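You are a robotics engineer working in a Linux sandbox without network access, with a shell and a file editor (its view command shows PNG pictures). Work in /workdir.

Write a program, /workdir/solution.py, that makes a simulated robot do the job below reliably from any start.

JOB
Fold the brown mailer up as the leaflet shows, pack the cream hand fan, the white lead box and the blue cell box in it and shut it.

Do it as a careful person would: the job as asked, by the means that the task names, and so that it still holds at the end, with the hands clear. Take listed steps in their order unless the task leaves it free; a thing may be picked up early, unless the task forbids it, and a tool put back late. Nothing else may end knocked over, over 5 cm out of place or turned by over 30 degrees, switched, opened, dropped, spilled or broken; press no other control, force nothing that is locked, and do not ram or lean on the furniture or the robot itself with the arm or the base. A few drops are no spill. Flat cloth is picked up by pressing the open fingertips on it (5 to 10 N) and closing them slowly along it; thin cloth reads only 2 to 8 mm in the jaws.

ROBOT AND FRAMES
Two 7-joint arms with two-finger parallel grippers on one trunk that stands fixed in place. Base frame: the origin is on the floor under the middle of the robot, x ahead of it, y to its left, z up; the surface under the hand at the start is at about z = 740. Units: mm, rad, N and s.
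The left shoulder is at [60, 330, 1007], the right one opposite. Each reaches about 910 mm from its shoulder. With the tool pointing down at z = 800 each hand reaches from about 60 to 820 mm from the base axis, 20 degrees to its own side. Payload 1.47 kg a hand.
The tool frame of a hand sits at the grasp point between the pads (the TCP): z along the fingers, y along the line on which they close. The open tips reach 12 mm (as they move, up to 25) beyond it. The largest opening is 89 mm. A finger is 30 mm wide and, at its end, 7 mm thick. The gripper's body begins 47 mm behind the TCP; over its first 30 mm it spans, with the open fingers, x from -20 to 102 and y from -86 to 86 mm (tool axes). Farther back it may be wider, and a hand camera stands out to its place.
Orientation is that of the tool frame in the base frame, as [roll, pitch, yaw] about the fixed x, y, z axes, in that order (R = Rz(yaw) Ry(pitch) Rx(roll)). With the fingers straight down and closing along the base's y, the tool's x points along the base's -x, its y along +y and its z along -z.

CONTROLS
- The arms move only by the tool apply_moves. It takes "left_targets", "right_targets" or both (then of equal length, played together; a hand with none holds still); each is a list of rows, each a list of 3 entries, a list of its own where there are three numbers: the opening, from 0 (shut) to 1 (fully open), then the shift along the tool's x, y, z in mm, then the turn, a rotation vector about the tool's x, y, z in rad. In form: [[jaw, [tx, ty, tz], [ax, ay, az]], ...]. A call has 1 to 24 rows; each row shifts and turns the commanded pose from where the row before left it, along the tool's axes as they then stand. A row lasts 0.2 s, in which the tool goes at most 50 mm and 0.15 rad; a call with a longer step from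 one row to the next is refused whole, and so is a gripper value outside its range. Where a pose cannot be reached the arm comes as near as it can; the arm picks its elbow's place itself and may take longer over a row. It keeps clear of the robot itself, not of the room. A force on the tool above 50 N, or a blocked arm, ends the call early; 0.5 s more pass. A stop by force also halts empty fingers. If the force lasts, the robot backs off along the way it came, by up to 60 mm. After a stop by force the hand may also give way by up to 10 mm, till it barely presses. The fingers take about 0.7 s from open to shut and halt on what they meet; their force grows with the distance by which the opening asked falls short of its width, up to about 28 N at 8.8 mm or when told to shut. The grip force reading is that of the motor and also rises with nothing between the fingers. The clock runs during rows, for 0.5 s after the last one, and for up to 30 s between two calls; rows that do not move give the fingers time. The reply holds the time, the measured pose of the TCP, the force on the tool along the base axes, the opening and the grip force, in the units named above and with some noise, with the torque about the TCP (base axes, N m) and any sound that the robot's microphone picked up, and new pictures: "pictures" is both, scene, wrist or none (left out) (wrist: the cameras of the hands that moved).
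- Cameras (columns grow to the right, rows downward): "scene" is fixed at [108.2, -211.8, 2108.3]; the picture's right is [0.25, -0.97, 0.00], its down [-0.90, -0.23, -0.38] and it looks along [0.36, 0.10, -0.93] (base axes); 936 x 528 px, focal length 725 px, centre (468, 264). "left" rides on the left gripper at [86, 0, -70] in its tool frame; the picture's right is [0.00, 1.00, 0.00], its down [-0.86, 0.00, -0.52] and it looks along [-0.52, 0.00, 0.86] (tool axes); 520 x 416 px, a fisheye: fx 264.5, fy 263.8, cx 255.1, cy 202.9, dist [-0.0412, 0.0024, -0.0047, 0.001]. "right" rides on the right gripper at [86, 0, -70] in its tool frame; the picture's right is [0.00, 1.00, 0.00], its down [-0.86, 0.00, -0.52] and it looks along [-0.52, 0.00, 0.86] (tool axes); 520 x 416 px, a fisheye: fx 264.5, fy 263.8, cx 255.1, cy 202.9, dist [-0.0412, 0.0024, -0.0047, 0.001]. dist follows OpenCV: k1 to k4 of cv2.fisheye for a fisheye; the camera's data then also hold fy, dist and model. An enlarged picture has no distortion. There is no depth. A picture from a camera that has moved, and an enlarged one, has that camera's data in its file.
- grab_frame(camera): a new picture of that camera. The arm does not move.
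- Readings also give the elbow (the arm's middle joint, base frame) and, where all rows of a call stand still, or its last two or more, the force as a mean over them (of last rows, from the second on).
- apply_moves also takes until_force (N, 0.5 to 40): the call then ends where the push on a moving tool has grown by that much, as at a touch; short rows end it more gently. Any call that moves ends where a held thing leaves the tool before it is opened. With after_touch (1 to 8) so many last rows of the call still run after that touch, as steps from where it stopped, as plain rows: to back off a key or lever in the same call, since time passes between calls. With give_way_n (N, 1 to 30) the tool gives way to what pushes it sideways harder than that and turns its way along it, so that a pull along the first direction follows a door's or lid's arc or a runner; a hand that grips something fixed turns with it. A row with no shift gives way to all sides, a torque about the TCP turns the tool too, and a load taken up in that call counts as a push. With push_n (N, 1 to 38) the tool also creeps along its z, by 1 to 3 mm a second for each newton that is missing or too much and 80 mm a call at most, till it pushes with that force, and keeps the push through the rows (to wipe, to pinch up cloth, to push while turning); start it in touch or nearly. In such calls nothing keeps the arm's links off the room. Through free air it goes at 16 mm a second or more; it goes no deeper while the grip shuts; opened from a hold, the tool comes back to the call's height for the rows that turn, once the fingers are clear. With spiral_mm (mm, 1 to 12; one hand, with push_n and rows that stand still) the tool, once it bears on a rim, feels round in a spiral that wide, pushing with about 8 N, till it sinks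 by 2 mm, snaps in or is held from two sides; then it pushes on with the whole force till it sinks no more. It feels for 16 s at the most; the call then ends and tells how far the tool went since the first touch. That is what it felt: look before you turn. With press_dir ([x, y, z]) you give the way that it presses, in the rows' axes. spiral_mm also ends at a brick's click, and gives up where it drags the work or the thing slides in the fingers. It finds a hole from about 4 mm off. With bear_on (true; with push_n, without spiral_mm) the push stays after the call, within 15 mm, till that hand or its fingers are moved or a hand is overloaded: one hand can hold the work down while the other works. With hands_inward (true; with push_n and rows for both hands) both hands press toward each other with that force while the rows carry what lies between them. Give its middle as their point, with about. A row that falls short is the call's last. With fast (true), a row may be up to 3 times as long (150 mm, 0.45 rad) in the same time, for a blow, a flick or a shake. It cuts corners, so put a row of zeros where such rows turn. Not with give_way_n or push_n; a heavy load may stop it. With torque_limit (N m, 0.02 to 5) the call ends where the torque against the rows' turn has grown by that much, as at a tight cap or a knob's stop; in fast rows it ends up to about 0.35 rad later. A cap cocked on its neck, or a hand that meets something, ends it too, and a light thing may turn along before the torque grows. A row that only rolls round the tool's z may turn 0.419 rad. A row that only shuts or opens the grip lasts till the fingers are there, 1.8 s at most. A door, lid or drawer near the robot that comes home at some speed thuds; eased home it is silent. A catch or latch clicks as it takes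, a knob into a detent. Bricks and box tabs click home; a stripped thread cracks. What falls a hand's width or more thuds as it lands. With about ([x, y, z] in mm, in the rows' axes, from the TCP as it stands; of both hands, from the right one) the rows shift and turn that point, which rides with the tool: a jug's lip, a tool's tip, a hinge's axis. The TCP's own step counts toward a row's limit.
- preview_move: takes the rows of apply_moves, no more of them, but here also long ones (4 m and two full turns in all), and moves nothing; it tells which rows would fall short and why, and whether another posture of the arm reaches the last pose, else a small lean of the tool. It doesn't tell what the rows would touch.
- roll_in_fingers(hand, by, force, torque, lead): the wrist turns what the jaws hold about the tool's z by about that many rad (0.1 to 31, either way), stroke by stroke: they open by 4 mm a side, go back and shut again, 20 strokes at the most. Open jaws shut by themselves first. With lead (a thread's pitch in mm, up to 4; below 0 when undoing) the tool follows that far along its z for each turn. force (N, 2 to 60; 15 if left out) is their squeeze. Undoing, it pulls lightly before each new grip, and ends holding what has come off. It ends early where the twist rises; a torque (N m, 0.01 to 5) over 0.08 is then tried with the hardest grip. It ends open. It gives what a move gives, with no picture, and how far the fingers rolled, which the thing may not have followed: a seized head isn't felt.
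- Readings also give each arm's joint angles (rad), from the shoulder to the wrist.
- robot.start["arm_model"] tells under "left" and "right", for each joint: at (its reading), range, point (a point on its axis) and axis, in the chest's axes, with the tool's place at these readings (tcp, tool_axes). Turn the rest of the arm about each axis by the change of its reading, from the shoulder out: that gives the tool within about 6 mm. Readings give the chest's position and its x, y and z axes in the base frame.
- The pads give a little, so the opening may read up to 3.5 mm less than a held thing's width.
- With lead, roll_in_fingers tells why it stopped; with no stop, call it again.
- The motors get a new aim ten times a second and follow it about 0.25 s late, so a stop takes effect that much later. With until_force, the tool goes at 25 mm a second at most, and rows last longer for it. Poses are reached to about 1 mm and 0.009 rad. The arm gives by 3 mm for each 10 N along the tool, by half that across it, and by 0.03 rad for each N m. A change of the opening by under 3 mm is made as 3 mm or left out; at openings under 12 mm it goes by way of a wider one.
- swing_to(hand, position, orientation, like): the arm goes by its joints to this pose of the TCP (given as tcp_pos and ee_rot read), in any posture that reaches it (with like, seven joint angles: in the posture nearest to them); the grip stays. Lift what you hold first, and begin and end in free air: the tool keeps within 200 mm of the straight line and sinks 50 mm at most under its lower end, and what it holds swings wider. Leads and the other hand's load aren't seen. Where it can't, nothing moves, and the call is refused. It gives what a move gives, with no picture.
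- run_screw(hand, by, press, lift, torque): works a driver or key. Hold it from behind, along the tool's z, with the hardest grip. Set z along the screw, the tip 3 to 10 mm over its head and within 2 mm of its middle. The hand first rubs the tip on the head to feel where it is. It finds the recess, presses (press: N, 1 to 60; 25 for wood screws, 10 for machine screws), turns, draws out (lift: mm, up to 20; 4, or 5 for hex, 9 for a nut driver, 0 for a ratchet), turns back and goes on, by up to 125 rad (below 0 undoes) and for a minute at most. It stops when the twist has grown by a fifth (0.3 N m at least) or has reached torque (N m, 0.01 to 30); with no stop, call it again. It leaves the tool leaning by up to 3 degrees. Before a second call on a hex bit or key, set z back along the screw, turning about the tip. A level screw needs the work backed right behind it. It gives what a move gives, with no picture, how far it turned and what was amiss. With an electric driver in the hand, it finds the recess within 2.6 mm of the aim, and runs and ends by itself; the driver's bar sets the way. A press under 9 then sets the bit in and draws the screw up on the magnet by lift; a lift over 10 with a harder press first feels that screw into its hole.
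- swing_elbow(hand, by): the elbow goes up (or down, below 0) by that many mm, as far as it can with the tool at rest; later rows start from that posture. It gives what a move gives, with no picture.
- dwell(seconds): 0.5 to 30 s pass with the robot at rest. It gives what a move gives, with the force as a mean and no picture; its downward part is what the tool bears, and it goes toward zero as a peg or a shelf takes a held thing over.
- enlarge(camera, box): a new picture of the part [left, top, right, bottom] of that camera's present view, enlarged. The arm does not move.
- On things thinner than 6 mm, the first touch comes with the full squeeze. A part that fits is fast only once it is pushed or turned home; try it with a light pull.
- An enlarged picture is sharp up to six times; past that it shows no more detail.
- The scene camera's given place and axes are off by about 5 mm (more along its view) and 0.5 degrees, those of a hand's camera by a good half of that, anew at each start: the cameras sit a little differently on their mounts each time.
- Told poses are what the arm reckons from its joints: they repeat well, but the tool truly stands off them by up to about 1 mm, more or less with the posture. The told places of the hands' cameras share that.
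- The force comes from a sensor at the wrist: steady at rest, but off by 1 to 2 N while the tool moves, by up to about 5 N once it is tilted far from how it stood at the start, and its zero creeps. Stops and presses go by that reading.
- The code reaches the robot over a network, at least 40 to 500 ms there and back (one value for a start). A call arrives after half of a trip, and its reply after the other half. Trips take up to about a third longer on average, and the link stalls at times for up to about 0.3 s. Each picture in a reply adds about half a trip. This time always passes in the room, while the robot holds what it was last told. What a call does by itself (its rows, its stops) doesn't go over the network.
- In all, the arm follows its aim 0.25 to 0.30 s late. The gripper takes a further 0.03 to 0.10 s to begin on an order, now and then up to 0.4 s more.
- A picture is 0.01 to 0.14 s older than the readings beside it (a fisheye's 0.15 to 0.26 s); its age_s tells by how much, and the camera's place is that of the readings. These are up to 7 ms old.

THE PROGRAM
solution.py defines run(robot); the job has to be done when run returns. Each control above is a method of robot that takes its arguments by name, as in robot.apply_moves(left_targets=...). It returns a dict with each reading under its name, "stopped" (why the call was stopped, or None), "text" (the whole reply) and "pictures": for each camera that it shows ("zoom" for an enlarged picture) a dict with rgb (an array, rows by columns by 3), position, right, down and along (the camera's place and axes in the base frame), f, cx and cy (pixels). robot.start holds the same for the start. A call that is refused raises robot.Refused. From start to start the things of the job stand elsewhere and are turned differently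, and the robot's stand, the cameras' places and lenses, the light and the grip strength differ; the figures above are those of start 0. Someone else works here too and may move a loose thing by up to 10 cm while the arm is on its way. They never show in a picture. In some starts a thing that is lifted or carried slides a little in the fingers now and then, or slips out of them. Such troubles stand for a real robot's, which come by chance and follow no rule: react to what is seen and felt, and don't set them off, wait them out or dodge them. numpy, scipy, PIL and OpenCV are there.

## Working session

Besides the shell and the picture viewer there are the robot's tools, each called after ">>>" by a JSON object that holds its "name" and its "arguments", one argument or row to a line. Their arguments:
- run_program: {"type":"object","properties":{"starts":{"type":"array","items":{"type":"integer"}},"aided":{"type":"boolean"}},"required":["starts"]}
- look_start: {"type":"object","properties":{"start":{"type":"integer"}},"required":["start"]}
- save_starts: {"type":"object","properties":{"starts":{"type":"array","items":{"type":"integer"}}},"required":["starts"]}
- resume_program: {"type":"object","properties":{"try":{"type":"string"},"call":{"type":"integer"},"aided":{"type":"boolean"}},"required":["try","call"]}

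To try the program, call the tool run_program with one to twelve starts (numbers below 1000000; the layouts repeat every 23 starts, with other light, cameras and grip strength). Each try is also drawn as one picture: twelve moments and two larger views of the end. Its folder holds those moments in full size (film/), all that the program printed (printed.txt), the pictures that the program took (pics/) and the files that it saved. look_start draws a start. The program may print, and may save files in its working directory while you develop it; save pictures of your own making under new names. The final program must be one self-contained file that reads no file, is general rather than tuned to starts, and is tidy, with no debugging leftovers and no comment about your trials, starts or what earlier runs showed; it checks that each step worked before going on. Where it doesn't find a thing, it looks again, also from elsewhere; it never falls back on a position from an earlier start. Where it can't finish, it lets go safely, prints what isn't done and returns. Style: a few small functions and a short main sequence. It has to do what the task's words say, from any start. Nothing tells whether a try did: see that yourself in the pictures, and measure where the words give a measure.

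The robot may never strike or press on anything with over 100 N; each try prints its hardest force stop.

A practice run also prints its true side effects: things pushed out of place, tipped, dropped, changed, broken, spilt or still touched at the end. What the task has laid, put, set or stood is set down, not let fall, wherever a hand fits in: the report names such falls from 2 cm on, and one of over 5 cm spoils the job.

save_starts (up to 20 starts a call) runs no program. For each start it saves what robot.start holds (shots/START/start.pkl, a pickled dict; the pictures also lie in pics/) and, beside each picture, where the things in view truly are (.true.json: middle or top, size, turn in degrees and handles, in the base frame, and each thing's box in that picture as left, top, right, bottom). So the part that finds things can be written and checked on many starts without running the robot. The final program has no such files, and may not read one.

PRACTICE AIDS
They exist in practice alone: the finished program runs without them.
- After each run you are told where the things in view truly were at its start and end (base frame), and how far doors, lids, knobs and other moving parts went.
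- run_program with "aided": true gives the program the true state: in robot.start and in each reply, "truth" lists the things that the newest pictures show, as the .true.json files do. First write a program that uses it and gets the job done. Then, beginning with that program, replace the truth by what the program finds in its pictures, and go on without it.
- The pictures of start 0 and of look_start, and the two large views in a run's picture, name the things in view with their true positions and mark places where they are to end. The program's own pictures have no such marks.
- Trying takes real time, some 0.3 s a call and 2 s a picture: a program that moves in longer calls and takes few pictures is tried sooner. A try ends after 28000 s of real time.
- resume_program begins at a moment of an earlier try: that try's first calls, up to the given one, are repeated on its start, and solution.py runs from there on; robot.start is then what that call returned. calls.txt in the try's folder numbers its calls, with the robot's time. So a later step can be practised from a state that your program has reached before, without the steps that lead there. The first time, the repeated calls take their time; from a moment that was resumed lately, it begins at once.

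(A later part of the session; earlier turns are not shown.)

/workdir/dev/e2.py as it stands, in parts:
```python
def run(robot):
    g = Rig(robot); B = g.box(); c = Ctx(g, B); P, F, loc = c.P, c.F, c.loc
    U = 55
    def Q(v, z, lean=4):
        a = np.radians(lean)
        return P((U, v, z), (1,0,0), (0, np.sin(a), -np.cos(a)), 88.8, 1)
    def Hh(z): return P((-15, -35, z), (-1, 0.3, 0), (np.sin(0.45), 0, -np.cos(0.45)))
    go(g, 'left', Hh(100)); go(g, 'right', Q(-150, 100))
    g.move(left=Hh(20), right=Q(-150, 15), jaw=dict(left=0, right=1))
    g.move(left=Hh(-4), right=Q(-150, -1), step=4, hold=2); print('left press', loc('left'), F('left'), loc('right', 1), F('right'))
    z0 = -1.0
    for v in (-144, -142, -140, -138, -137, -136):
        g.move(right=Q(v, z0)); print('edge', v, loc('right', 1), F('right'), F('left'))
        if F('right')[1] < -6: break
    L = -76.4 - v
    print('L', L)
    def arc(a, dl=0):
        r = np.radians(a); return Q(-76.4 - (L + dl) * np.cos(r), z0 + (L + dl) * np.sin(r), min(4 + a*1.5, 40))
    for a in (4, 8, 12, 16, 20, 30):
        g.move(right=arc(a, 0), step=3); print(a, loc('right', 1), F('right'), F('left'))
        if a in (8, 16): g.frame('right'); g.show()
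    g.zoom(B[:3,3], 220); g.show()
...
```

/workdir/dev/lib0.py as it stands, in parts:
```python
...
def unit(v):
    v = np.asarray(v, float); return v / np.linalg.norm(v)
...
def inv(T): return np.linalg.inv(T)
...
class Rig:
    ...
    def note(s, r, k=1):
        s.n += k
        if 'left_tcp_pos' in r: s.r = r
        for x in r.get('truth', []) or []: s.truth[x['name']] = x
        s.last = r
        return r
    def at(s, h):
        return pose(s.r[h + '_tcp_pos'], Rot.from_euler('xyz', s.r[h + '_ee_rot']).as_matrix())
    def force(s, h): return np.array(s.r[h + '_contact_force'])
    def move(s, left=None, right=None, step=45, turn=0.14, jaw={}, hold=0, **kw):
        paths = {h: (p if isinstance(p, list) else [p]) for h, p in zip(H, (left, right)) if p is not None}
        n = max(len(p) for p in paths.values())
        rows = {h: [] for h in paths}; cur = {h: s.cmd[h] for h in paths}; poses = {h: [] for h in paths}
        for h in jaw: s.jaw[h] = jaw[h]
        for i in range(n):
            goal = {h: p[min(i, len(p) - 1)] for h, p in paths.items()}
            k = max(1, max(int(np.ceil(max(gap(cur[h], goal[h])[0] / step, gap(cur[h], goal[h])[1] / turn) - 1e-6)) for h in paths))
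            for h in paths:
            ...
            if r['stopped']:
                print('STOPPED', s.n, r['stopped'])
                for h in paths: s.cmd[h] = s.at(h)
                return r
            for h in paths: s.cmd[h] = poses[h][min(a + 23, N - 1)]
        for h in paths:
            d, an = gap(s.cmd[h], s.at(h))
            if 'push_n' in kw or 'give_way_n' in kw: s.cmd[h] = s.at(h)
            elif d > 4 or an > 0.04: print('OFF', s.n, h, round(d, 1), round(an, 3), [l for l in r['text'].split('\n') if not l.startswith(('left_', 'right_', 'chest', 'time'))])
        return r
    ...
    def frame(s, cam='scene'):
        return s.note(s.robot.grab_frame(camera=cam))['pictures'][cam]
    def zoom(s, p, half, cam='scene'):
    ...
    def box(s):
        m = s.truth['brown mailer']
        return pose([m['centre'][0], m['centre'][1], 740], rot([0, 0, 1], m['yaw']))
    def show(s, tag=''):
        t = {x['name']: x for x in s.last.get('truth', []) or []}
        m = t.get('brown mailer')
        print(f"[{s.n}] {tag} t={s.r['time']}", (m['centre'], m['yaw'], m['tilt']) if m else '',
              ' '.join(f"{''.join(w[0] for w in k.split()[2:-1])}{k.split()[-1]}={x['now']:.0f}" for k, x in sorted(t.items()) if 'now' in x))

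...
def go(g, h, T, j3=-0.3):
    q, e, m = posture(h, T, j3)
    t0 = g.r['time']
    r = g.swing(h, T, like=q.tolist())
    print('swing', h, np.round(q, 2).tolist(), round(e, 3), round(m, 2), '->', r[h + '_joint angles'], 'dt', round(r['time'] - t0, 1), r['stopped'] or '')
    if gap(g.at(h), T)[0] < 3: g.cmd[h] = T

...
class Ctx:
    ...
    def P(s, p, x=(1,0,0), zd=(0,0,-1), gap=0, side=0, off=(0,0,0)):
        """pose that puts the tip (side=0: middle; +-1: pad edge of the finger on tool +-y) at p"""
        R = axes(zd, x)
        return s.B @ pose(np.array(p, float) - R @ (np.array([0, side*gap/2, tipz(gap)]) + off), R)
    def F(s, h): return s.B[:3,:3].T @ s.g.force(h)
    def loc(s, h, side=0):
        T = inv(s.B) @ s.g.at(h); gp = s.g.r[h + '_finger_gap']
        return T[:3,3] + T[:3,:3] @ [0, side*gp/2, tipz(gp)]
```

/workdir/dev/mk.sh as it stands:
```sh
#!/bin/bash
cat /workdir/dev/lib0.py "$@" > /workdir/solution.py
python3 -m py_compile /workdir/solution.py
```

>>> {"name": "run_program", "arguments": {
  "starts": [5],
  "aided": true
}}

```text
start 5: the program ran to its end; ended at 26 s after 17 calls; force stops 0; side effects: mailer is still touched; picture: runs/011_start5/film.png
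truly, at the start (base frame, mm): brown mailer middle [514.0, 52.0, 741.0], turned -69.0 degrees; cream hand fan middle [646.0, 377.0, 761.0], turned -78.0 degrees; brown mailer inside top [518.0, 54.0, 743.0], turned -69.0 degrees; white lead box middle [451.0, -251.0, 750.0], turned 117.0 degrees; blue cell box middle [658.0, -346.0, 751.0], turned -169.0 degrees; brown mailer left wall top middle [445.0, 229.0, 741.0], turned to 0.0 degrees (shut 90.0, open 0.0); brown mailer left outer wall middle [458.0, 194.0, 741.0], turned to 0.0 degrees (shut 90.0, open 0.0); brown mailer left inner wall middle [432.0, 263.0, 741.0], turned to 0.0 degrees (shut 90.0, open 0.0); brown mailer left front ear middle [358.0, 152.0, 741.0], turned to -0.0 degrees (shut 90.0, open 0.0); brown mailer right front ear middle [467.0, -127.0, 741.0], turned to -0.0 degrees (shut 90.0, open 0.0); brown mailer left back ear middle [561.0, 232.0, 741.0], turned to 0.0 degrees (shut 90.0, open 0.0); brown mailer right wall top middle [583.0, -125.0, 741.0], turned to 0.0 degrees (shut 90.0, open 0.0); brown mailer right inner wall middle [596.0, -159.0, 741.0], turned to 0.0 degrees (shut 90.0, open 0.0); brown mailer right outer wall middle [569.0, -90.0, 741.0], turned to 0.0 degrees (shut 90.0, open 0.0); brown mailer front wall middle [411.0, 12.0, 741.0], turned to 0.0 degrees (shut 90.0, open 0.0); brown mailer back wall middle [617.0, 92.0, 741.0], turned to -0.0 degrees (shut 90.0, open 0.0)
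truly, at the end (base frame, mm): brown mailer middle [517.0, 52.0, 741.0], turned -68.0 degrees; cream hand fan middle [646.0, 377.0, 761.0], turned -78.0 degrees; brown mailer inside top [521.0, 53.0, 743.0], turned -68.0 degrees; white lead box middle [451.0, -251.0, 750.0], turned 117.0 degrees; blue cell box middle [658.0, -346.0, 751.0], turned -169.0 degrees; brown mailer front wall middle [414.0, 11.0, 742.0], turned to 0.5 degrees (shut 90.0, open 0.0); brown mailer right front ear middle [471.0, -128.0, 742.0], turned to 0.0 degrees (shut 90.0, open 0.0); brown mailer left outer wall middle [460.0, 194.0, 741.0], turned to 0.0 degrees (shut 90.0, open 0.0); brown mailer left front ear middle [360.0, 151.0, 742.0], turned to 0.0 degrees (shut 90.0, open 0.0); brown mailer back wall middle [620.0, 93.0, 741.0], turned to -0.0 degrees (shut 90.0, open 0.0); brown mailer right outer wall middle [573.0, -90.0, 742.0], turned to 0.0 degrees (shut 90.0, open 0.0); brown mailer left wall top middle [447.0, 228.0, 742.0], turned to -0.0 degrees (shut 90.0, open 0.0); brown mailer right wall top middle [587.0, -124.0, 742.0], turned to -0.0 degrees (shut 90.0, open 0.0); brown mailer left back ear middle [563.0, 232.0, 741.0], turned to 0.0 degrees (shut 90.0, open 0.0); brown mailer left inner wall middle [433.0, 262.0, 742.0], turned to -0.0 degrees (shut 90.0, open 0.0); brown mailer right inner wall middle [601.0, -159.0, 742.0], turned to -0.0 degrees (shut 90.0, open 0.0)
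truly, parts that move: brown mailer left wall top turns from 90 (shut) to 0 (open) degrees: 0 at the start, 0 to 0 on the way, -0 at the end; brown mailer left outer wall turns from 90 (shut) to 0 (open) degrees: 0 at the start, 0 to 0 on the way, 0 at the end; brown mailer left inner wall turns from 90 (shut) to 0 (open) degrees: 0 at the start, 0 to 0 on the way, -0 at the end; brown mailer left front ear turns from 90 (shut) to 0 (open) degrees: -0 at the start, -0 to -0 on the way, 0 at the end; brown mailer right front ear turns from 90 (shut) to 0 (open) degrees: -0 at the start, -0 to -0 on the way, 0 at the end; brown mailer left back ear turns from 90 (shut) to 0 (open) degrees: 0 at the start, 0 to 0 on the way, 0 at the end; brown mailer right wall top turns from 90 (shut) to 0 (open) degrees: 0 at the start, 0 to 0 on the way, -0 at the end; brown mailer right inner wall turns from 90 (shut) to 0 (open) degrees: 0 at the start, 0 to 0 on the way, -0 at the end
swing left [0.78, 0.07, -0.25, 2.39, 0.77, 0.42, 1.48] 0.0 0.77 -> [0.686, 0.073, -0.152, 2.396, 0.768, 0.419, 1.485] dt 5.5 
swing right [0.96, 0.14, -0.3, 2.25, 0.03, 0.7, 1.85] 0.0 0.91 -> [0.949, 0.136, -0.283, 2.25, 0.028, 0.695, 1.857] dt 5.6 
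OFF 4 left 12.7 0.009 ["left joints allow a turn about the tool's z of: [5.934, -2.094]", "right joints allow a turn about the tool's z of: [1.92, -5.76]"]
left press [-14.1 -34.1   8.7] [-6.8 -7.4 27.4] [  54.4 -150.1    0.4] [-0.3  0.1  2.4]
edge -144 [  54.6 -145.4    0.4] [ 0.  -1.1  2.6] [-6.4 -7.4 27.3]
edge -142 [  54.4 -143.2    0.3] [-0.5 -2.1  3.2] [-7.  -7.5 27.6]
edge -140 [  54.4 -143.2    0.3] [ 0.2 -4.6  4.7] [-6.5 -7.1 27. ]
edge -138 [  55.  -142.3    0.3] [ 0.3 -7.3  5.6] [-5.5 -5.5 25.8]
L 61.599999999999994
4 [  55.4 -141.     2.4] [ 1.1 -3.  -0.1] [-4.9 -4.7 25.9]
8 [  55.2 -140.2    6.4] [-0.6 -2.6 -0.8] [-4.8 -4.2 25.1]
[11]  t=20.3 ([517.0, 52.0, 741.0], -68.0, 0) bwall=0 fwall=4 lbear=0 lfear=0 liwall=-0 lowall=0 lwtop=-0 rfear=0 riwall=-0 rowall=0 rwtop=-0
12 [  55.3 -137.1   12.5] [-0.4  0.   0.3] [-4.5 -4.1 24.9]
16 [  55.2 -136.7   16.3] [-0.2  0.2  0.6] [-4.3 -3.8 25. ]
[14]  t=22.8 ([517.0, 52.0, 741.0], -68.0, 0) bwall=-0 fwall=0 lbear=0 lfear=0 liwall=-0 lowall=0 lwtop=-0 rfear=0 riwall=-0 rowall=0 rwtop=-0
20 [  55.2 -134.8   20. ] [-0.1  0.3  0.6] [-4.5 -4.2 25.3]
30 [  54.9 -130.8   29.6] [-0.1  0.3  0.2] [-4.3 -4.  25. ]
[17]  t=25.7 ([517.0, 52.0, 741.0], -68.0, 0) bwall=-0 fwall=0 lbear=0 lfear=0 liwall=-0 lowall=0 lwtop=-0 rfear=0 riwall=-0 rowall=0 rwtop=-0
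```

```bash
cd /workdir; cat >> dev/lib0.py <<'EOF'

def shifted(T, d):
    T = T.copy(); T[:3,3] += d; return T
def press(g, h, want, n=3):
    """drive the force on the tool (base axes) to want"""
    for _ in range(n):
        e = g.force(h) - want
        if np.abs(e).max() < 1.5: break
        g.move(**{h: shifted(g.cmd[h], e * [0.4, 0.4, 0.33])}, step=5, quiet=True)
EOF
python3 - <<'EOF'
s=open('/workdir/dev/lib0.py').read()
s=s.replace("hold=0, **kw):","hold=0, quiet=False, **kw):").replace("elif d > 4 or an > 0.04:","elif (d > 4 or an > 0.04) and not quiet and np.linalg.norm(s.force(h)) < 3:")
open('/workdir/dev/lib0.py','w').write(s)
s=open('/workdir/dev/e2.py').read()
s=s.replace("""g.move(left=Hh(-4), right=Q(-150, -1), step=4, hold=2); print""","""g.move(left=Hh(7), right=Q(-150, -1), step=4, hold=1); press(g, 'left', B[:3,:3] @ [0, 2, 28], 4); print""")
s=s.replace("for v in (-144, -142, -140, -138, -137, -136):","for v in (-142, -140, -138, -137, -136):").replace("< -6: break","< -7: break")
s=s.replace("min(4 + a*1.5, 40)","min(4 + max(0, a-4)*1.5, 40)")
open('/workdir/dev/e2.py','w').write(s)
EOF
dev/mk.sh dev/e2.py
```

```text
(no output)
```

>>> {"name": "run_program", "arguments": {
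  "starts": [5],
  "aided": true
}}

```text
start 5: the program ran to its end; ended at 28 s after 20 calls; force stops 0; side effects: mailer is still touched; picture: runs/012_start5/film.png
truly, at the start (base frame, mm): brown mailer middle [514.0, 52.0, 741.0], turned -69.0 degrees; cream hand fan middle [646.0, 377.0, 761.0], turned -78.0 degrees; brown mailer inside top [518.0, 54.0, 743.0], turned -69.0 degrees; white lead box middle [451.0, -251.0, 750.0], turned 117.0 degrees; blue cell box middle [658.0, -346.0, 751.0], turned -169.0 degrees; brown mailer left wall top middle [445.0, 229.0, 741.0], turned to 0.0 degrees (shut 90.0, open 0.0); brown mailer left outer wall middle [458.0, 194.0, 741.0], turned to 0.0 degrees (shut 90.0, open 0.0); brown mailer left inner wall middle [432.0, 263.0, 741.0], turned to 0.0 degrees (shut 90.0, open 0.0); brown mailer left front ear middle [358.0, 152.0, 741.0], turned to -0.0 degrees (shut 90.0, open 0.0); brown mailer right front ear middle [467.0, -127.0, 741.0], turned to -0.0 degrees (shut 90.0, open 0.0); brown mailer left back ear middle [561.0, 232.0, 741.0], turned to 0.0 degrees (shut 90.0, open 0.0); brown mailer right wall top middle [583.0, -125.0, 741.0], turned to 0.0 degrees (shut 90.0, open 0.0); brown mailer right inner wall middle [596.0, -159.0, 741.0], turned to 0.0 degrees (shut 90.0, open 0.0); brown mailer right outer wall middle [569.0, -90.0, 741.0], turned to 0.0 degrees (shut 90.0, open 0.0); brown mailer front wall middle [411.0, 12.0, 741.0], turned to 0.0 degrees (shut 90.0, open 0.0); brown mailer back wall middle [617.0, 92.0, 741.0], turned to -0.0 degrees (shut 90.0, open 0.0)
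truly, at the end (base frame, mm): brown mailer middle [515.0, 52.0, 741.0], turned -68.0 degrees; cream hand fan middle [646.0, 377.0, 761.0], turned -78.0 degrees; brown mailer inside top [519.0, 54.0, 743.0], turned -68.0 degrees; white lead box middle [451.0, -251.0, 750.0], turned 117.0 degrees; blue cell box middle [658.0, -346.0, 751.0], turned -169.0 degrees; brown mailer front wall middle [412.0, 12.0, 742.0], turned to 0.1 degrees (shut 90.0, open 0.0); brown mailer right front ear middle [469.0, -127.0, 742.0], turned to 0.0 degrees (shut 90.0, open 0.0); brown mailer left outer wall middle [459.0, 194.0, 742.0], turned to 0.1 degrees (shut 90.0, open 0.0); brown mailer left front ear middle [358.0, 151.0, 742.0], turned to 0.0 degrees (shut 90.0, open 0.0); brown mailer back wall middle [618.0, 93.0, 741.0], turned to 0.0 degrees (shut 90.0, open 0.0); brown mailer right outer wall middle [571.0, -89.0, 742.0], turned to 0.0 degrees (shut 90.0, open 0.0); brown mailer left wall top middle [445.0, 229.0, 742.0], turned to -0.0 degrees (shut 90.0, open 0.0); brown mailer right wall top middle [585.0, -124.0, 742.0], turned to -0.0 degrees (shut 90.0, open 0.0); brown mailer left back ear middle [561.0, 232.0, 742.0], turned to 0.0 degrees (shut 90.0, open 0.0); brown mailer left inner wall middle [431.0, 263.0, 742.0], turned to -0.0 degrees (shut 90.0, open 0.0); brown mailer right inner wall middle [598.0, -158.0, 742.0], turned to -0.0 degrees (shut 90.0, open 0.0)
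truly, parts that move: brown mailer left wall top turns from 90 (shut) to 0 (open) degrees: 0 at the start, 0 to 0 on the way, -0 at the end; brown mailer left outer wall turns from 90 (shut) to 0 (open) degrees: 0 at the start, 0 to 0.1 on the way, 0.1 at the end; brown mailer left inner wall turns from 90 (shut) to 0 (open) degrees: 0 at the start, 0 to 0 on the way, -0 at the end; brown mailer left front ear turns from 90 (shut) to 0 (open) degrees: -0 at the start, -0 to -0 on the way, 0 at the end; brown mailer right front ear turns from 90 (shut) to 0 (open) degrees: -0 at the start, -0 to -0 on the way, 0 at the end; brown mailer left back ear turns from 90 (shut) to 0 (open) degrees: 0 at the start, 0 to 0 on the way, 0 at the end; brown mailer right wall top turns from 90 (shut) to 0 (open) degrees: 0 at the start, 0 to 0 on the way, -0 at the end; brown mailer right inner wall turns from 90 (shut) to 0 (open) degrees: 0 at the start, 0 to 0 on the way, -0 at the end
swing left [0.78, 0.07, -0.25, 2.39, 0.77, 0.42, 1.48] 0.0 0.77 -> [0.654, 0.073, -0.12, 2.395, 0.756, 0.417, 1.492] dt 5.5 
swing right [0.96, 0.14, -0.3, 2.25, 0.03, 0.7, 1.85] 0.0 0.91 -> [0.942, 0.134, -0.274, 2.253, 0.026, 0.691, 1.859] dt 5.6 
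left press [-14.6 -34.9   8.6] [-2.1  0.6 25.5] [  54.8 -150.4    0.5] [-0.7 -0.1  3.5]
edge -142 [  54.5 -143.6    0.2] [ 0.1 -2.   3.4] [-2.3  1.  25.3]
edge -140 [  54.5 -143.5    0.2] [ 0.4 -5.5  5.2] [-2.1  0.8 25.4]
edge -138 [  54.5 -143.7    0.3] [-0.2 -9.1  6.8] [-2.1  0.9 25.2]
L 61.599999999999994
4 [  54.4 -143.4    1.5] [-1.1 -6.4 -0.2] [-2.3  0.7 25.7]
8 [  55.1 -142.6    4.7] [ 0.3 -5.1 -1. ] [-1.9  0.9 25.2]
[14]  t=21.9 ([514.0, 52.0, 741.0], -69.0, 0) bwall=0 fwall=4 lbear=0 lfear=0 liwall=-0 lowall=0 lwtop=-0 rfear=0 riwall=-0 rowall=0 rwtop=-0
12 [  55.  -142.1    9.3] [ 0.  -5.3 -1.3] [-1.4  1.2 24.5]
16 [  55.3 -140.6   13.2] [ 0.2 -5.5 -1.8] [-1.7  1.3 25. ]
[17]  t=24.4 ([515.0, 52.0, 741.0], -68.0, 0) bwall=0 fwall=10 lbear=0 lfear=0 liwall=-0 lowall=0 lwtop=-0 rfear=0 riwall=-0 rowall=0 rwtop=-0
20 [  54.7 -134.6   20.3] [-0.2  0.4  0.3] [-2.   1.1 25.3]
30 [  54.9 -130.4   29.3] [-0.1  0.1  0.2] [-1.4  1.4 24.8]
[20]  t=27.6 ([515.0, 52.0, 741.0], -68.0, 0) bwall=0 fwall=0 lbear=0 lfear=0 liwall=-0 lowall=0 lwtop=-0 rfear=0 riwall=-0 rowall=0 rwtop=-0
```

```bash
cd /workdir; cat > dev/e2.py <<'EOF'
def run(robot):
    g = Rig(robot); B = g.box(); c = Ctx(g, B); P, F, loc = c.P, c.F, c.loc
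    U = 55
    def Q(v, z, lean=4):
        a = np.radians(lean)
        return P((U, v, z), (1,0,0), (0, np.sin(a), -np.cos(a)), 88.8, 1)
    def Hh(z): return P((-35, -10, z), (0, 1, 0), (np.sin(0.45), 0, -np.cos(0.45)))
    go(g, 'left', Hh(100)); go(g, 'right', Q(-150, 100))
    g.move(left=Hh(20), right=Q(-150, 15), jaw=dict(left=0, right=1))
    g.move(left=Hh(4), right=Q(-150, -1), step=4, hold=1); press(g, 'left', B[:3,:3] @ [0, 2, 32], 4); print('left press', loc('left'), F('left'), loc('right', 1), F('right'))
    for pre, k, step in ((6, 0, 5), (8, 0.5, 5), (8, 1.5, 5), (10, 0, 5), (10, 0, 2)):
        z0 = -1.0
        g.move(right=[Q(-152, 15), Q(-150, z0), Q(-143.5 + pre, z0)], step=10)
        print('pre', pre, k, step, loc('right', 1), F('right'))
        L = 67.1 - pre
        def arc(a):
            r = np.radians(a); return Q(-76.4 - L * np.cos(r), z0 + L * np.sin(r), min(4 + max(0, a-4)*k, 40))
        g.move(right=[arc(a) for a in np.arange(4, 33, 4)], step=step); print(loc('right', 1), F('right'), F('left'))
        if np.linalg.norm(F('right')) > 2: break
    else: return
    g.zoom(B[:3,3], 220); g.show()
    def push(a, r=45, lean=30):
        a = np.radians(a)
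        return Q(-76.4 - r*np.cos(a) - 1.4*np.sin(a), 1.4 + r*np.sin(a) - 1.4*np.cos(a), lean)
    g.move(right=push(45, 58, 20), step=5); print(loc('right', 1), F('right'))
    g.move(right=push(60, 55, 20), step=5); print(loc('right', 1), F('right'))
    g.frame(); g.show()
    g.move(right=[Q(-170, 50, 20), Q(-170, 100, 20)], step=15); g.frame(); g.show('released')
    def R(v, z): return P((U, v - 15.5, z), (0, -1, 0))
    g.move(right=R(-160, 100), jaw=dict(right=0)); 
    for top in (60, 90, 120, 140):
        g.move(right=R(-150, 5))
        for a in (top - 30, top - 15, top):
            z = 25
            g.move(right=R(-76.4 - z / np.tan(np.radians(a)) - 1.5, z + 1.5), step=10, hold=1); print(a, loc('right'), F('right'))
        g.frame(); g.show('pushed')
        g.move(right=R(-150, 25), step=20)
        g.frame(); g.show('released')
    g.note(robot.dwell(seconds=10))
    g.frame(); g.show('later')
EOF
dev/mk.sh dev/e2.py
```

```text
(no output)
```

>>> {"name": "run_program", "arguments": {
  "starts": [5],
  "aided": true
}}

```text
start 5: the program ran to its end; ended at 41 s after 18 calls; force stops 1, the hardest at 50 N; side effects: mailer is still touched; picture: runs/013_start5/film.png
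truly, at the start (base frame, mm): brown mailer middle [514.0, 52.0, 741.0], turned -69.0 degrees; cream hand fan middle [646.0, 377.0, 761.0], turned -78.0 degrees; brown mailer inside top [518.0, 54.0, 743.0], turned -69.0 degrees; white lead box middle [451.0, -251.0, 750.0], turned 117.0 degrees; blue cell box middle [658.0, -346.0, 751.0], turned -169.0 degrees; brown mailer left wall top middle [445.0, 229.0, 741.0], turned to 0.0 degrees (shut 90.0, open 0.0); brown mailer left outer wall middle [458.0, 194.0, 741.0], turned to 0.0 degrees (shut 90.0, open 0.0); brown mailer left inner wall middle [432.0, 263.0, 741.0], turned to 0.0 degrees (shut 90.0, open 0.0); brown mailer left front ear middle [358.0, 152.0, 741.0], turned to -0.0 degrees (shut 90.0, open 0.0); brown mailer right front ear middle [467.0, -127.0, 741.0], turned to -0.0 degrees (shut 90.0, open 0.0); brown mailer left back ear middle [561.0, 232.0, 741.0], turned to 0.0 degrees (shut 90.0, open 0.0); brown mailer right wall top middle [583.0, -125.0, 741.0], turned to 0.0 degrees (shut 90.0, open 0.0); brown mailer right inner wall middle [596.0, -159.0, 741.0], turned to 0.0 degrees (shut 90.0, open 0.0); brown mailer right outer wall middle [569.0, -90.0, 741.0], turned to 0.0 degrees (shut 90.0, open 0.0); brown mailer front wall middle [411.0, 12.0, 741.0], turned to 0.0 degrees (shut 90.0, open 0.0); brown mailer back wall middle [617.0, 92.0, 741.0], turned to -0.0 degrees (shut 90.0, open 0.0)
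truly, at the end (base frame, mm): brown mailer middle [521.0, 55.0, 741.0], turned -67.0 degrees; cream hand fan middle [646.0, 377.0, 761.0], turned -78.0 degrees; brown mailer inside top [525.0, 56.0, 743.0], turned -67.0 degrees; white lead box middle [451.0, -251.0, 750.0], turned 117.0 degrees; blue cell box middle [658.0, -346.0, 751.0], turned -169.0 degrees; brown mailer front wall middle [420.0, 11.0, 742.0], turned to 1.1 degrees (shut 90.0, open 0.0); brown mailer right front ear middle [481.0, -126.0, 742.0], turned to 0.0 degrees (shut 90.0, open 0.0); brown mailer left outer wall middle [460.0, 194.0, 742.0], turned to 0.0 degrees (shut 90.0, open 0.0); brown mailer back wall middle [623.0, 99.0, 741.0], turned to -0.0 degrees (shut 90.0, open 0.0); brown mailer left front ear middle [361.0, 149.0, 742.0], turned to 0.0 degrees (shut 90.0, open 0.0); brown mailer right outer wall middle [582.0, -85.0, 742.0], turned to 0.0 degrees (shut 90.0, open 0.0); brown mailer left wall top middle [446.0, 229.0, 742.0], turned to -0.0 degrees (shut 90.0, open 0.0); brown mailer left back ear middle [562.0, 236.0, 742.0], turned to 0.0 degrees (shut 90.0, open 0.0); brown mailer right wall top middle [597.0, -120.0, 742.0], turned to -0.0 degrees (shut 90.0, open 0.0); brown mailer left inner wall middle [431.0, 263.0, 742.0], turned to -0.0 degrees (shut 90.0, open 0.0); brown mailer right inner wall middle [611.0, -153.0, 742.0], turned to -0.0 degrees (shut 90.0, open 0.0)
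truly, parts that move: brown mailer left wall top turns from 90 (shut) to 0 (open) degrees: 0 at the start, 0 to 0 on the way, -0 at the end; brown mailer left outer wall turns from 90 (shut) to 0 (open) degrees: 0 at the start, 0 to 0.2 on the way, 0 at the end; brown mailer left inner wall turns from 90 (shut) to 0 (open) degrees: 0 at the start, 0 to 0 on the way, -0 at the end; brown mailer left front ear turns from 90 (shut) to 0 (open) degrees: -0 at the start, -0 to -0 on the way, 0 at the end; brown mailer right front ear turns from 90 (shut) to 0 (open) degrees: -0 at the start, -0 to -0 on the way, 0 at the end; brown mailer left back ear turns from 90 (shut) to 0 (open) degrees: 0 at the start, 0 to 0 on the way, 0 at the end; brown mailer right wall top turns from 90 (shut) to 0 (open) degrees: 0 at the start, 0 to 0 on the way, -0 at the end; brown mailer right inner wall turns from 90 (shut) to 0 (open) degrees: 0 at the start, 0 to 0 on the way, -0 at the end
swing left [0.7, 0.08, -0.25, 2.38, 0.78, 0.47, 0.16] 0.0 0.78 -> [0.604, 0.079, -0.148, 2.381, 0.764, 0.457, 0.168] dt 4.1 
swing right [0.96, 0.14, -0.3, 2.25, 0.03, 0.7, 1.85] 0.0 0.91 -> [0.941, 0.136, -0.271, 2.248, 0.021, 0.696, 1.862] dt 5.6 
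left press [-34.9  -9.8   3.3] [-1.8  0.7 29. ] [  54.6 -150.8    0.3] [0.7 0.5 2.6]
pre 6 0 5 [  54.7 -143.6    0.3] [  0.7 -11.4   7.1]
[  54.7 -129.    31.6] [0.  0.  0.2] [-1.4  1.2 29. ]
pre 8 0.5 5 [  55.  -142.3    0.1] [  0.6 -11.5   7.9]
[  55.6 -128.    30.5] [-0.2  0.2  0.3] [-1.6  1.2 29.4]
pre 8 1.5 5 [  55.  -140.9    0.3] [ 0.5 -9.   6. ]
[  54.7 -127.3   30.4] [-0.3  0.4  0.6] [-0.8  2.2 27.8]
pre 10 0 5 [  55.  -140.6    0.4] [  0.3 -10.9   7.6]
STOPPED 16 stopped in row 8 (left hand): the force on the tool passed its limit at 50 N (the readings are from after the stop); the commanded pose is now the measured one
[  55.  -136.4   18.4] [-0.7  0.3  0.5] [-0.9 -2.3  5.5]
pre 10 0 2 [  54.7 -137.6    0.4] [ 0.4 -5.7  7.9]
[  54.6 -126.    27.4] [-0.4  0.1  0.1] [-1.   0.1  4.9]
```

```bash
cd /workdir; cat > dev/e3.py <<'EOF'
def run(robot):
    g = Rig(robot); B = g.box(); c = Ctx(g, B); P, F, loc = c.P, c.F, c.loc
    def Q(u, z, lean=4):
        a = np.radians(lean)
        return P((u, 0, z), (0,1,0), (-np.sin(a), 0, -np.cos(a)), 88.8, 1)
    def Hh(z): return P((0, 0, z), (0, 1, 0), (np.sin(0.45), 0, -np.cos(0.45)))
    go(g, 'left', Hh(100)); go(g, 'right', Q(270, 100))
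    g.move(left=Hh(20), right=Q(270, 15), jaw=dict(left=0, right=1))
    g.move(left=Hh(2), right=Q(270, -1), step=4, hold=1); press(g, 'left', B[:3,:3] @ [0, 0, 20], 4); print('left press', loc('left'), F('left'), loc('right', 1), F('right'))
    z0 = -1
    g.move(right=Q(250, z0), until_force=4); print('touch', loc('right', 1), F('right'))
    u = loc('right', 1)[0]
    L = u - 118.2 - 2.5
    def arc(a):
        r = np.radians(a); return Q(118.2 + L * np.cos(r), z0 + L * np.sin(r), 4 - 0.7 * a)
    g.move(right=arc(0)); print('pre', loc('right', 1), F('right'))
    T0 = g.cmd['right']
    for a0 in (0, 10, 20, 30, 40):
        D = g.cmd['right'] @ inv(arc(a0))
        g.move(right=[D @ arc(a0 + a) for a in np.arange(2, 11, 2)], push_n=4, press_dir=[0, -1, 0]); print(a0 + 10, loc('right', 1), F('right'), F('left'))
        g.frame('right'); g.show()
        if np.linalg.norm(F('right')) < 1.5: break
    print(g.r['text'])
    g.move(right=shifted(g.cmd['right'], B[:3,:3] @ [40, 0, 40])); g.frame(); g.show('released')
EOF
dev/mk.sh dev/e3.py
```

```text
(no output)
```

>>> {"name": "run_program", "arguments": {
  "starts": [5],
  "aided": true
}}

```text
start 5: the program ran to its end; ended at 19 s after 14 calls; force stops 0; side effects: mailer is still touched; picture: runs/014_start5/film.png
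truly, at the start (base frame, mm): brown mailer middle [514.0, 52.0, 741.0], turned -69.0 degrees; cream hand fan middle [646.0, 377.0, 761.0], turned -78.0 degrees; brown mailer inside top [518.0, 54.0, 743.0], turned -69.0 degrees; white lead box middle [451.0, -251.0, 750.0], turned 117.0 degrees; blue cell box middle [658.0, -346.0, 751.0], turned -169.0 degrees; brown mailer left wall top middle [445.0, 229.0, 741.0], turned to 0.0 degrees (shut 90.0, open 0.0); brown mailer left outer wall middle [458.0, 194.0, 741.0], turned to 0.0 degrees (shut 90.0, open 0.0); brown mailer left inner wall middle [432.0, 263.0, 741.0], turned to 0.0 degrees (shut 90.0, open 0.0); brown mailer left front ear middle [358.0, 152.0, 741.0], turned to -0.0 degrees (shut 90.0, open 0.0); brown mailer right front ear middle [467.0, -127.0, 741.0], turned to -0.0 degrees (shut 90.0, open 0.0); brown mailer left back ear middle [561.0, 232.0, 741.0], turned to 0.0 degrees (shut 90.0, open 0.0); brown mailer right wall top middle [583.0, -125.0, 741.0], turned to 0.0 degrees (shut 90.0, open 0.0); brown mailer right inner wall middle [596.0, -159.0, 741.0], turned to 0.0 degrees (shut 90.0, open 0.0); brown mailer right outer wall middle [569.0, -90.0, 741.0], turned to 0.0 degrees (shut 90.0, open 0.0); brown mailer front wall middle [411.0, 12.0, 741.0], turned to 0.0 degrees (shut 90.0, open 0.0); brown mailer back wall middle [617.0, 92.0, 741.0], turned to -0.0 degrees (shut 90.0, open 0.0)
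truly, at the end (base frame, mm): brown mailer middle [514.0, 52.0, 741.0], turned -69.0 degrees; cream hand fan middle [646.0, 377.0, 761.0], turned -78.0 degrees; brown mailer inside top [518.0, 54.0, 743.0], turned -69.0 degrees; white lead box middle [451.0, -251.0, 750.0], turned 117.0 degrees; blue cell box middle [658.0, -346.0, 751.0], turned -169.0 degrees; brown mailer right inner wall middle [597.0, -159.0, 742.0], turned to -0.0 degrees (shut 90.0, open 0.0); brown mailer right wall top middle [583.0, -125.0, 742.0], turned to -0.0 degrees (shut 90.0, open 0.0); brown mailer front wall middle [412.0, 12.0, 742.0], turned to 0.0 degrees (shut 90.0, open 0.0); brown mailer back wall middle [617.0, 92.0, 741.0], turned to 0.0 degrees (shut 90.0, open 0.0); brown mailer right outer wall middle [570.0, -90.0, 742.0], turned to 0.0 degrees (shut 90.0, open 0.0); brown mailer left outer wall middle [459.0, 194.0, 741.0], turned to 0.0 degrees (shut 90.0, open 0.0); brown mailer right front ear middle [467.0, -127.0, 742.0], turned to 0.0 degrees (shut 90.0, open 0.0); brown mailer right back ear middle [671.0, -48.0, 742.0], turned to 0.0 degrees (shut 90.0, open 0.0); brown mailer left back ear middle [562.0, 231.0, 742.0], turned to 0.0 degrees (shut 90.0, open 0.0); brown mailer left front ear middle [358.0, 152.0, 742.0], turned to 0.0 degrees (shut 90.0, open 0.0); brown mailer left wall top middle [445.0, 229.0, 742.0], turned to -0.0 degrees (shut 90.0, open 0.0)
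truly, parts that move: brown mailer left wall top turns from 90 (shut) to 0 (open) degrees: 0 at the start, 0 to 0 on the way, -0 at the end; brown mailer left outer wall turns from 90 (shut) to 0 (open) degrees: 0 at the start, 0 to 0 on the way, 0 at the end; brown mailer left inner wall turns from 90 (shut) to 0 (open) degrees: 0 at the start, 0 to 0 on the way, 0 at the end; brown mailer left front ear turns from 90 (shut) to 0 (open) degrees: -0 at the start, -0 to -0 on the way, 0 at the end; brown mailer right front ear turns from 90 (shut) to 0 (open) degrees: -0 at the start, -0 to -0 on the way, 0 at the end; brown mailer left back ear turns from 90 (shut) to 0 (open) degrees: 0 at the start, 0 to 0 on the way, 0 at the end; brown mailer right wall top turns from 90 (shut) to 0 (open) degrees: 0 at the start, 0 to 0 on the way, -0 at the end; brown mailer right inner wall turns from 90 (shut) to 0 (open) degrees: 0 at the start, 0 to 0 on the way, -0 at the end
swing left [0.68, 0.17, -0.2, 2.26, 0.76, 0.48, 0.21] 0.0 0.89 -> [0.59, 0.169, -0.103, 2.269, 0.742, 0.463, 0.229] dt 4.1 
swing right [0.49, 0.44, -0.24, 1.8, 0.21, 0.93, -0.22] 0.0 1.36 -> [0.476, 0.443, -0.216, 1.792, 0.199, 0.935, -0.208] dt 3.3 
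left press [0.1 0.6 3.6] [-0.7 -0.3 17.7] [270.    0.3   0.4] [-0.2  0.6  2.5]
STOPPED 9 stopped in row 1 (right hand): the force on the tool changed by as much as was asked; the commanded pose now lies on the row's line, as far along as the tool got
touch [267.4  -0.7   0.2] [-0.6 -1.2  2.8]
pre [266.5   0.6   0.5] [ 1.5 -1.1  4.6]
10 [254.4   0.5  23.6] [-0.3  0.1  0.3] [-0.3 -1.2  3.8]
[12]  t=17.5 ([514.0, 52.0, 741.0], -69.0, 0) bwall=0 fwall=0 lbear=0 lfear=0 lowall=0 lwtop=-0 rbear=0 rfear=0 riwall=-0 rowall=0 rwtop=-0
time: 17.5
left_tcp_pos: [510.3, 62.1, 766.5]
left_ee_rot: [2.676, -0.01, 0.365]
left_contact_force: [-1.2, -0.1, 3.8]
left_wrist_torque: [0.06, -0.01, 0.04]
left_finger_gap: 0.0
left_grasp_force: 22.2
left_joint angles: [0.546, 0.412, -0.01, 2.224, 1.162, 0.305, -0.192]
left_elbow: [201.9, 245.2, 1254.0]
right_tcp_pos: [589.3, -143.6, 774.1]
right_ee_rot: [3.103, -0.005, 0.372]
right_contact_force: [0.0, 0.3, 0.3]
right_wrist_torque: [-0.05, -0.01, -0.01]
right_finger_gap: 88.8
right_grasp_force: 0.1
right_joint angles: [0.569, 0.574, -0.239, 1.862, 0.138, 0.719, -0.108]
right_elbow: [237.1, -232.1, 1225.0]
right joints allow a turn about the tool's z of: [3.665, -3.665]
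chest position: [-0.0, -0.1, 1007.2]
chest axes: [[1.0, 0.0, 0.0001], [0.0, 1.0, 0.0], [-0.0001, 0.0, 1.0]]
[14] released t=18.6 ([514.0, 52.0, 741.0], -69.0, 0) bwall=0 fwall=0 lbear=0 lfear=0 lowall=0 lwtop=-0 rbear=0 rfear=0 riwall=-0 rowall=0 rwtop=-0
```

```bash
cd /workdir; cat >> dev/lib0.py <<'EOF'

def bear(g, h, n, d=(0, 0, -1), hold=4):
    """keep pressing with n newtons along d (base axes)"""
    return g.move(**{h: g.cmd[h]}, push_n=n, bear_on=True, press_dir=(g.cmd[h][:3,:3].T @ unit(d)).tolist(), hold=hold)
EOF
cat > dev/e3.py <<'EOF'
def run(robot):
    g = Rig(robot); B = g.box(); c = Ctx(g, B); P, F, loc = c.P, c.F, c.loc
    def Q(u, z, lean=4):
        a = np.radians(lean)
        return P((u, 0, z), (0,1,0), (-np.sin(a), 0, -np.cos(a)), 88.8, 1)
    def Hh(z): return P((0, 0, z), (0, 1, 0), (np.sin(0.45), 0, -np.cos(0.45)))
    go(g, 'left', Hh(100)); go(g, 'right', Q(270, 100))
    g.move(left=Hh(20), right=Q(270, 15), jaw=dict(left=0, right=1))
    g.move(left=Hh(3), right=Q(266, -0.5), step=4, hold=1); bear(g, 'left', 20); print('left press', loc('left'), F('left'), loc('right', 1), F('right'))
    z0 = -0.5
    L = 259.5 - 118.2 - 2.5
    def arc(a):
        r = np.radians(a); return Q(118.2 + L * np.cos(r), z0 + L * np.sin(r), 4 - 0.7 * a)
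    g.move(right=arc(0), step=3); print('pre', loc('right', 1), F('right'), F('left'))
    g.move(right=arc(2), step=3); print('pre', loc('right', 1), F('right'), F('left'))
    D = np.eye(4); last = 2
    for a1 in (10, 20, 30, 40, 50):
        g.move(right=[D @ arc(a) for a in np.arange(last + 2, a1 + 1, 2)], push_n=4, press_dir=[0, -1, 0]); print(a1, loc('right', 1), F('right'), F('left'))
        last = a1; D = g.cmd['right'] @ inv(arc(a1))
        g.frame('right'); g.show()
        if np.linalg.norm(F('right')) < 1.5: break
    g.move(right=shifted(g.cmd['right'], B[:3,:3] @ [40, 0, 40])); g.frame(); g.show('released')
EOF
dev/mk.sh dev/e3.py
```

```text
(no output)
```

>>> {"name": "run_program", "arguments": {
  "starts": [5],
  "aided": true
}}

```text
start 5: the program ran to its end; ended at 19 s after 13 calls; force stops 0; side effects: mailer is still touched; picture: runs/015_start5/film.png
truly, at the start (base frame, mm): brown mailer middle [514.0, 52.0, 741.0], turned -69.0 degrees; cream hand fan middle [646.0, 377.0, 761.0], turned -78.0 degrees; brown mailer inside top [518.0, 54.0, 743.0], turned -69.0 degrees; white lead box middle [451.0, -251.0, 750.0], turned 117.0 degrees; blue cell box middle [658.0, -346.0, 751.0], turned -169.0 degrees; brown mailer left wall top middle [445.0, 229.0, 741.0], turned to 0.0 degrees (shut 90.0, open 0.0); brown mailer left outer wall middle [458.0, 194.0, 741.0], turned to 0.0 degrees (shut 90.0, open 0.0); brown mailer left inner wall middle [432.0, 263.0, 741.0], turned to 0.0 degrees (shut 90.0, open 0.0); brown mailer left front ear middle [358.0, 152.0, 741.0], turned to -0.0 degrees (shut 90.0, open 0.0); brown mailer right front ear middle [467.0, -127.0, 741.0], turned to -0.0 degrees (shut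 90.0, open 0.0); brown mailer left back ear middle [561.0, 232.0, 741.0], turned to 0.0 degrees (shut 90.0, open 0.0); brown mailer right wall top middle [583.0, -125.0, 741.0], turned to 0.0 degrees (shut 90.0, open 0.0); brown mailer right inner wall middle [596.0, -159.0, 741.0], turned to 0.0 degrees (shut 90.0, open 0.0); brown mailer right outer wall middle [569.0, -90.0, 741.0], turned to 0.0 degrees (shut 90.0, open 0.0); brown mailer front wall middle [411.0, 12.0, 741.0], turned to 0.0 degrees (shut 90.0, open 0.0); brown mailer back wall middle [617.0, 92.0, 741.0], turned to -0.0 degrees (shut 90.0, open 0.0)
truly, at the end (base frame, mm): brown mailer middle [514.0, 52.0, 741.0], turned -69.0 degrees; cream hand fan middle [646.0, 377.0, 761.0], turned -78.0 degrees; brown mailer inside top [518.0, 53.0, 743.0], turned -69.0 degrees; white lead box middle [451.0, -251.0, 750.0], turned 117.0 degrees; blue cell box middle [658.0, -346.0, 751.0], turned -169.0 degrees; brown mailer right inner wall middle [597.0, -159.0, 742.0], turned to -0.3 degrees (shut 90.0, open 0.0); brown mailer right wall top middle [583.0, -125.0, 742.0], turned to -0.3 degrees (shut 90.0, open 0.0); brown mailer back wall middle [617.0, 92.0, 741.0], turned to 0.0 degrees (shut 90.0, open 0.0); brown mailer front wall middle [412.0, 12.0, 741.0], turned to 0.0 degrees (shut 90.0, open 0.0); brown mailer right outer wall middle [570.0, -90.0, 742.0], turned to 0.3 degrees (shut 90.0, open 0.0); brown mailer left outer wall middle [459.0, 194.0, 742.0], turned to 0.0 degrees (shut 90.0, open 0.0); brown mailer right front ear middle [467.0, -127.0, 742.0], turned to 0.0 degrees (shut 90.0, open 0.0); brown mailer right back ear middle [671.0, -48.0, 741.0], turned to 0.0 degrees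 (shut 90.0, open 0.0); brown mailer left back ear middle [562.0, 231.0, 741.0], turned to 0.0 degrees (shut 90.0, open 0.0); brown mailer left front ear middle [358.0, 152.0, 742.0], turned to 0.0 degrees (shut 90.0, open 0.0); brown mailer left wall top middle [445.0, 229.0, 742.0], turned to -0.0 degrees (shut 90.0, open 0.0)
truly, parts that move: brown mailer left wall top turns from 90 (shut) to 0 (open) degrees: 0 at the start, 0 to 0 on the way, -0 at the end; brown mailer left outer wall turns from 90 (shut) to 0 (open) degrees: 0 at the start, 0 to 0 on the way, 0 at the end; brown mailer left inner wall turns from 90 (shut) to 0 (open) degrees: 0 at the start, 0 to 0 on the way, 0 at the end; brown mailer left front ear turns from 90 (shut) to 0 (open) degrees: -0 at the start, -0 to -0 on the way, 0 at the end; brown mailer right front ear turns from 90 (shut) to 0 (open) degrees: -0 at the start, -0 to -0 on the way, 0 at the end; brown mailer left back ear turns from 90 (shut) to 0 (open) degrees: 0 at the start, 0 to 0 on the way, 0 at the end; brown mailer right wall top turns from 90 (shut) to 0 (open) degrees: 0 at the start, -0.3 to 4 on the way, -0.3 at the end; brown mailer right inner wall turns from 90 (shut) to 0 (open) degrees: 0 at the start, -0.3 to 3.7 on the way, -0.3 at the end
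swing left [0.68, 0.17, -0.2, 2.26, 0.76, 0.48, 0.21] 0.0 0.89 -> [0.592, 0.168, -0.103, 2.271, 0.74, 0.461, 0.23] dt 4.1 
swing right [0.49, 0.44, -0.24, 1.8, 0.21, 0.93, -0.22] 0.0 1.36 -> [0.475, 0.442, -0.218, 1.798, 0.206, 0.934, -0.213] dt 3.3 
left press [0.  0.9 3.5] [-6.2 -6.  20. ] [266.    0.1   0.4] [-0.2  0.6  2.3]
pre [258.9  -0.9   0.2] [3.2 0.6 0.5] [-6.2 -5.5 20.1]
pre [259.   -0.9   4.2] [2.9 0.3 0.2] [-6.4 -5.7 20. ]
10 [256.8  -1.   23.4] [ 2.6 -0.   0.7] [-5.9 -5.2 19.5]
[9]  t=15.6 ([514.0, 52.0, 741.0], -69.0, 0) bwall=0 fwall=0 lbear=0 lfear=0 lowall=0 lwtop=-0 rbear=0 rfear=0 riwall=4 rowall=6 rwtop=4
20 [249.6  -0.5  47.5] [ 0.1 -0.   0.4] [-5.8 -5.3 19.4]
[11]  t=17.3 ([514.0, 52.0, 741.0], -69.0, 0) bwall=0 fwall=0 lbear=0 lfear=0 lowall=0 lwtop=-0 rbear=0 rfear=0 riwall=-0 rowall=0 rwtop=-0
[13] released t=18.4 ([514.0, 52.0, 741.0], -69.0, 0) bwall=0 fwall=0 lbear=0 lfear=0 lowall=0 lwtop=-0 rbear=0 rfear=0 riwall=-0 rowall=0 rwtop=-0
```

```bash
cd /workdir; cat > dev/e4.py <<'EOF'
def run(robot):
    g = Rig(robot); B = g.box(); c = Ctx(g, B); P, F, loc = c.P, c.F, c.loc
    def Hh(z): return P((40, 15, z), (0, 1, 0), (-np.sin(0.35), 0, -np.cos(0.35)))
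    go(g, 'right', Hh(100))
    g.move(right=Hh(20), jaw=dict(right=0)); g.move(right=Hh(3), step=5); bear(g, 'right', 15)
    print(F('right'))
    g.move(right=shifted(g.cmd['right'], [-45, 0, 0]), step=8, push_n=15, bear_on=True, press_dir=(g.cmd['right'][:3,:3].T @ [0,0,-1]).tolist()); print('dragged', F('right'), loc('right'))
    bear(g, 'right', 25)
    g.frame(); g.show(); c.B = B = g.box()
    U = -75
    def R(a, r, lean):
        # the -x edge of the shut tips touches the wall, r from the crease
        a = np.radians(a); l = np.radians(lean)
        p = (U, -76.4 - r*np.cos(a) - 1.4*np.sin(a), 1.4 + r*np.sin(a) - 1.4*np.cos(a))
        return P(p, (0,-1,0), (0, np.sin(l), -np.cos(l)), off=(-14.5, 0, -1))
    go(g, 'left', shifted(R(0, 120, 45), [0, 0, 100]))
    g.move(left=[shifted(R(0, 120, 45), [0, 0, -20]), R(-20, 52, 45)], jaw=dict(left=0), step=25)
    def lean(a): return np.interp(a, [0, 20, 90, 120, 150], [60, 55, 8, -5, -20])
    def meas(tag):
        T = inv(B) @ g.at('left'); p = T[:3,3] + T[:3,:3] @ [-14.5, 0, 23.5]; f = F('left')
        print(tag, p, f, 'M', round(float(-((p[1] + 76.4) * -(f[2] - f0[2]) - (p[2] - 1.4) * -(f[1] - f0[1]))), 1))
    g.move(left=R(-15, 52, 60), hold=2); f0 = F('left'); print('f0', f0)
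    last = -15
    for a in (10, 20, 30, 0, 45, 60, 0, 90, 0, 120, 0, 140, 0):
        path = [R(x, 50, lean(x)) for x in np.linspace(last, a, int(abs(a - last)/8) + 2)[1:]]
        g.move(left=path, step=12, hold=2); meas(a); last = a if a else 0
        g.frame('left'); g.show()
        if 'fwall' not in str([k.replace('brown mailer front ', 'f') for k in [x['name'] for x in g.last['truth']]]): g.frame(); g.show()
    g.note(robot.dwell(seconds=10))
    g.frame(); g.show('later')
EOF
dev/mk.sh dev/e4.py
```

```text
(no output)
```

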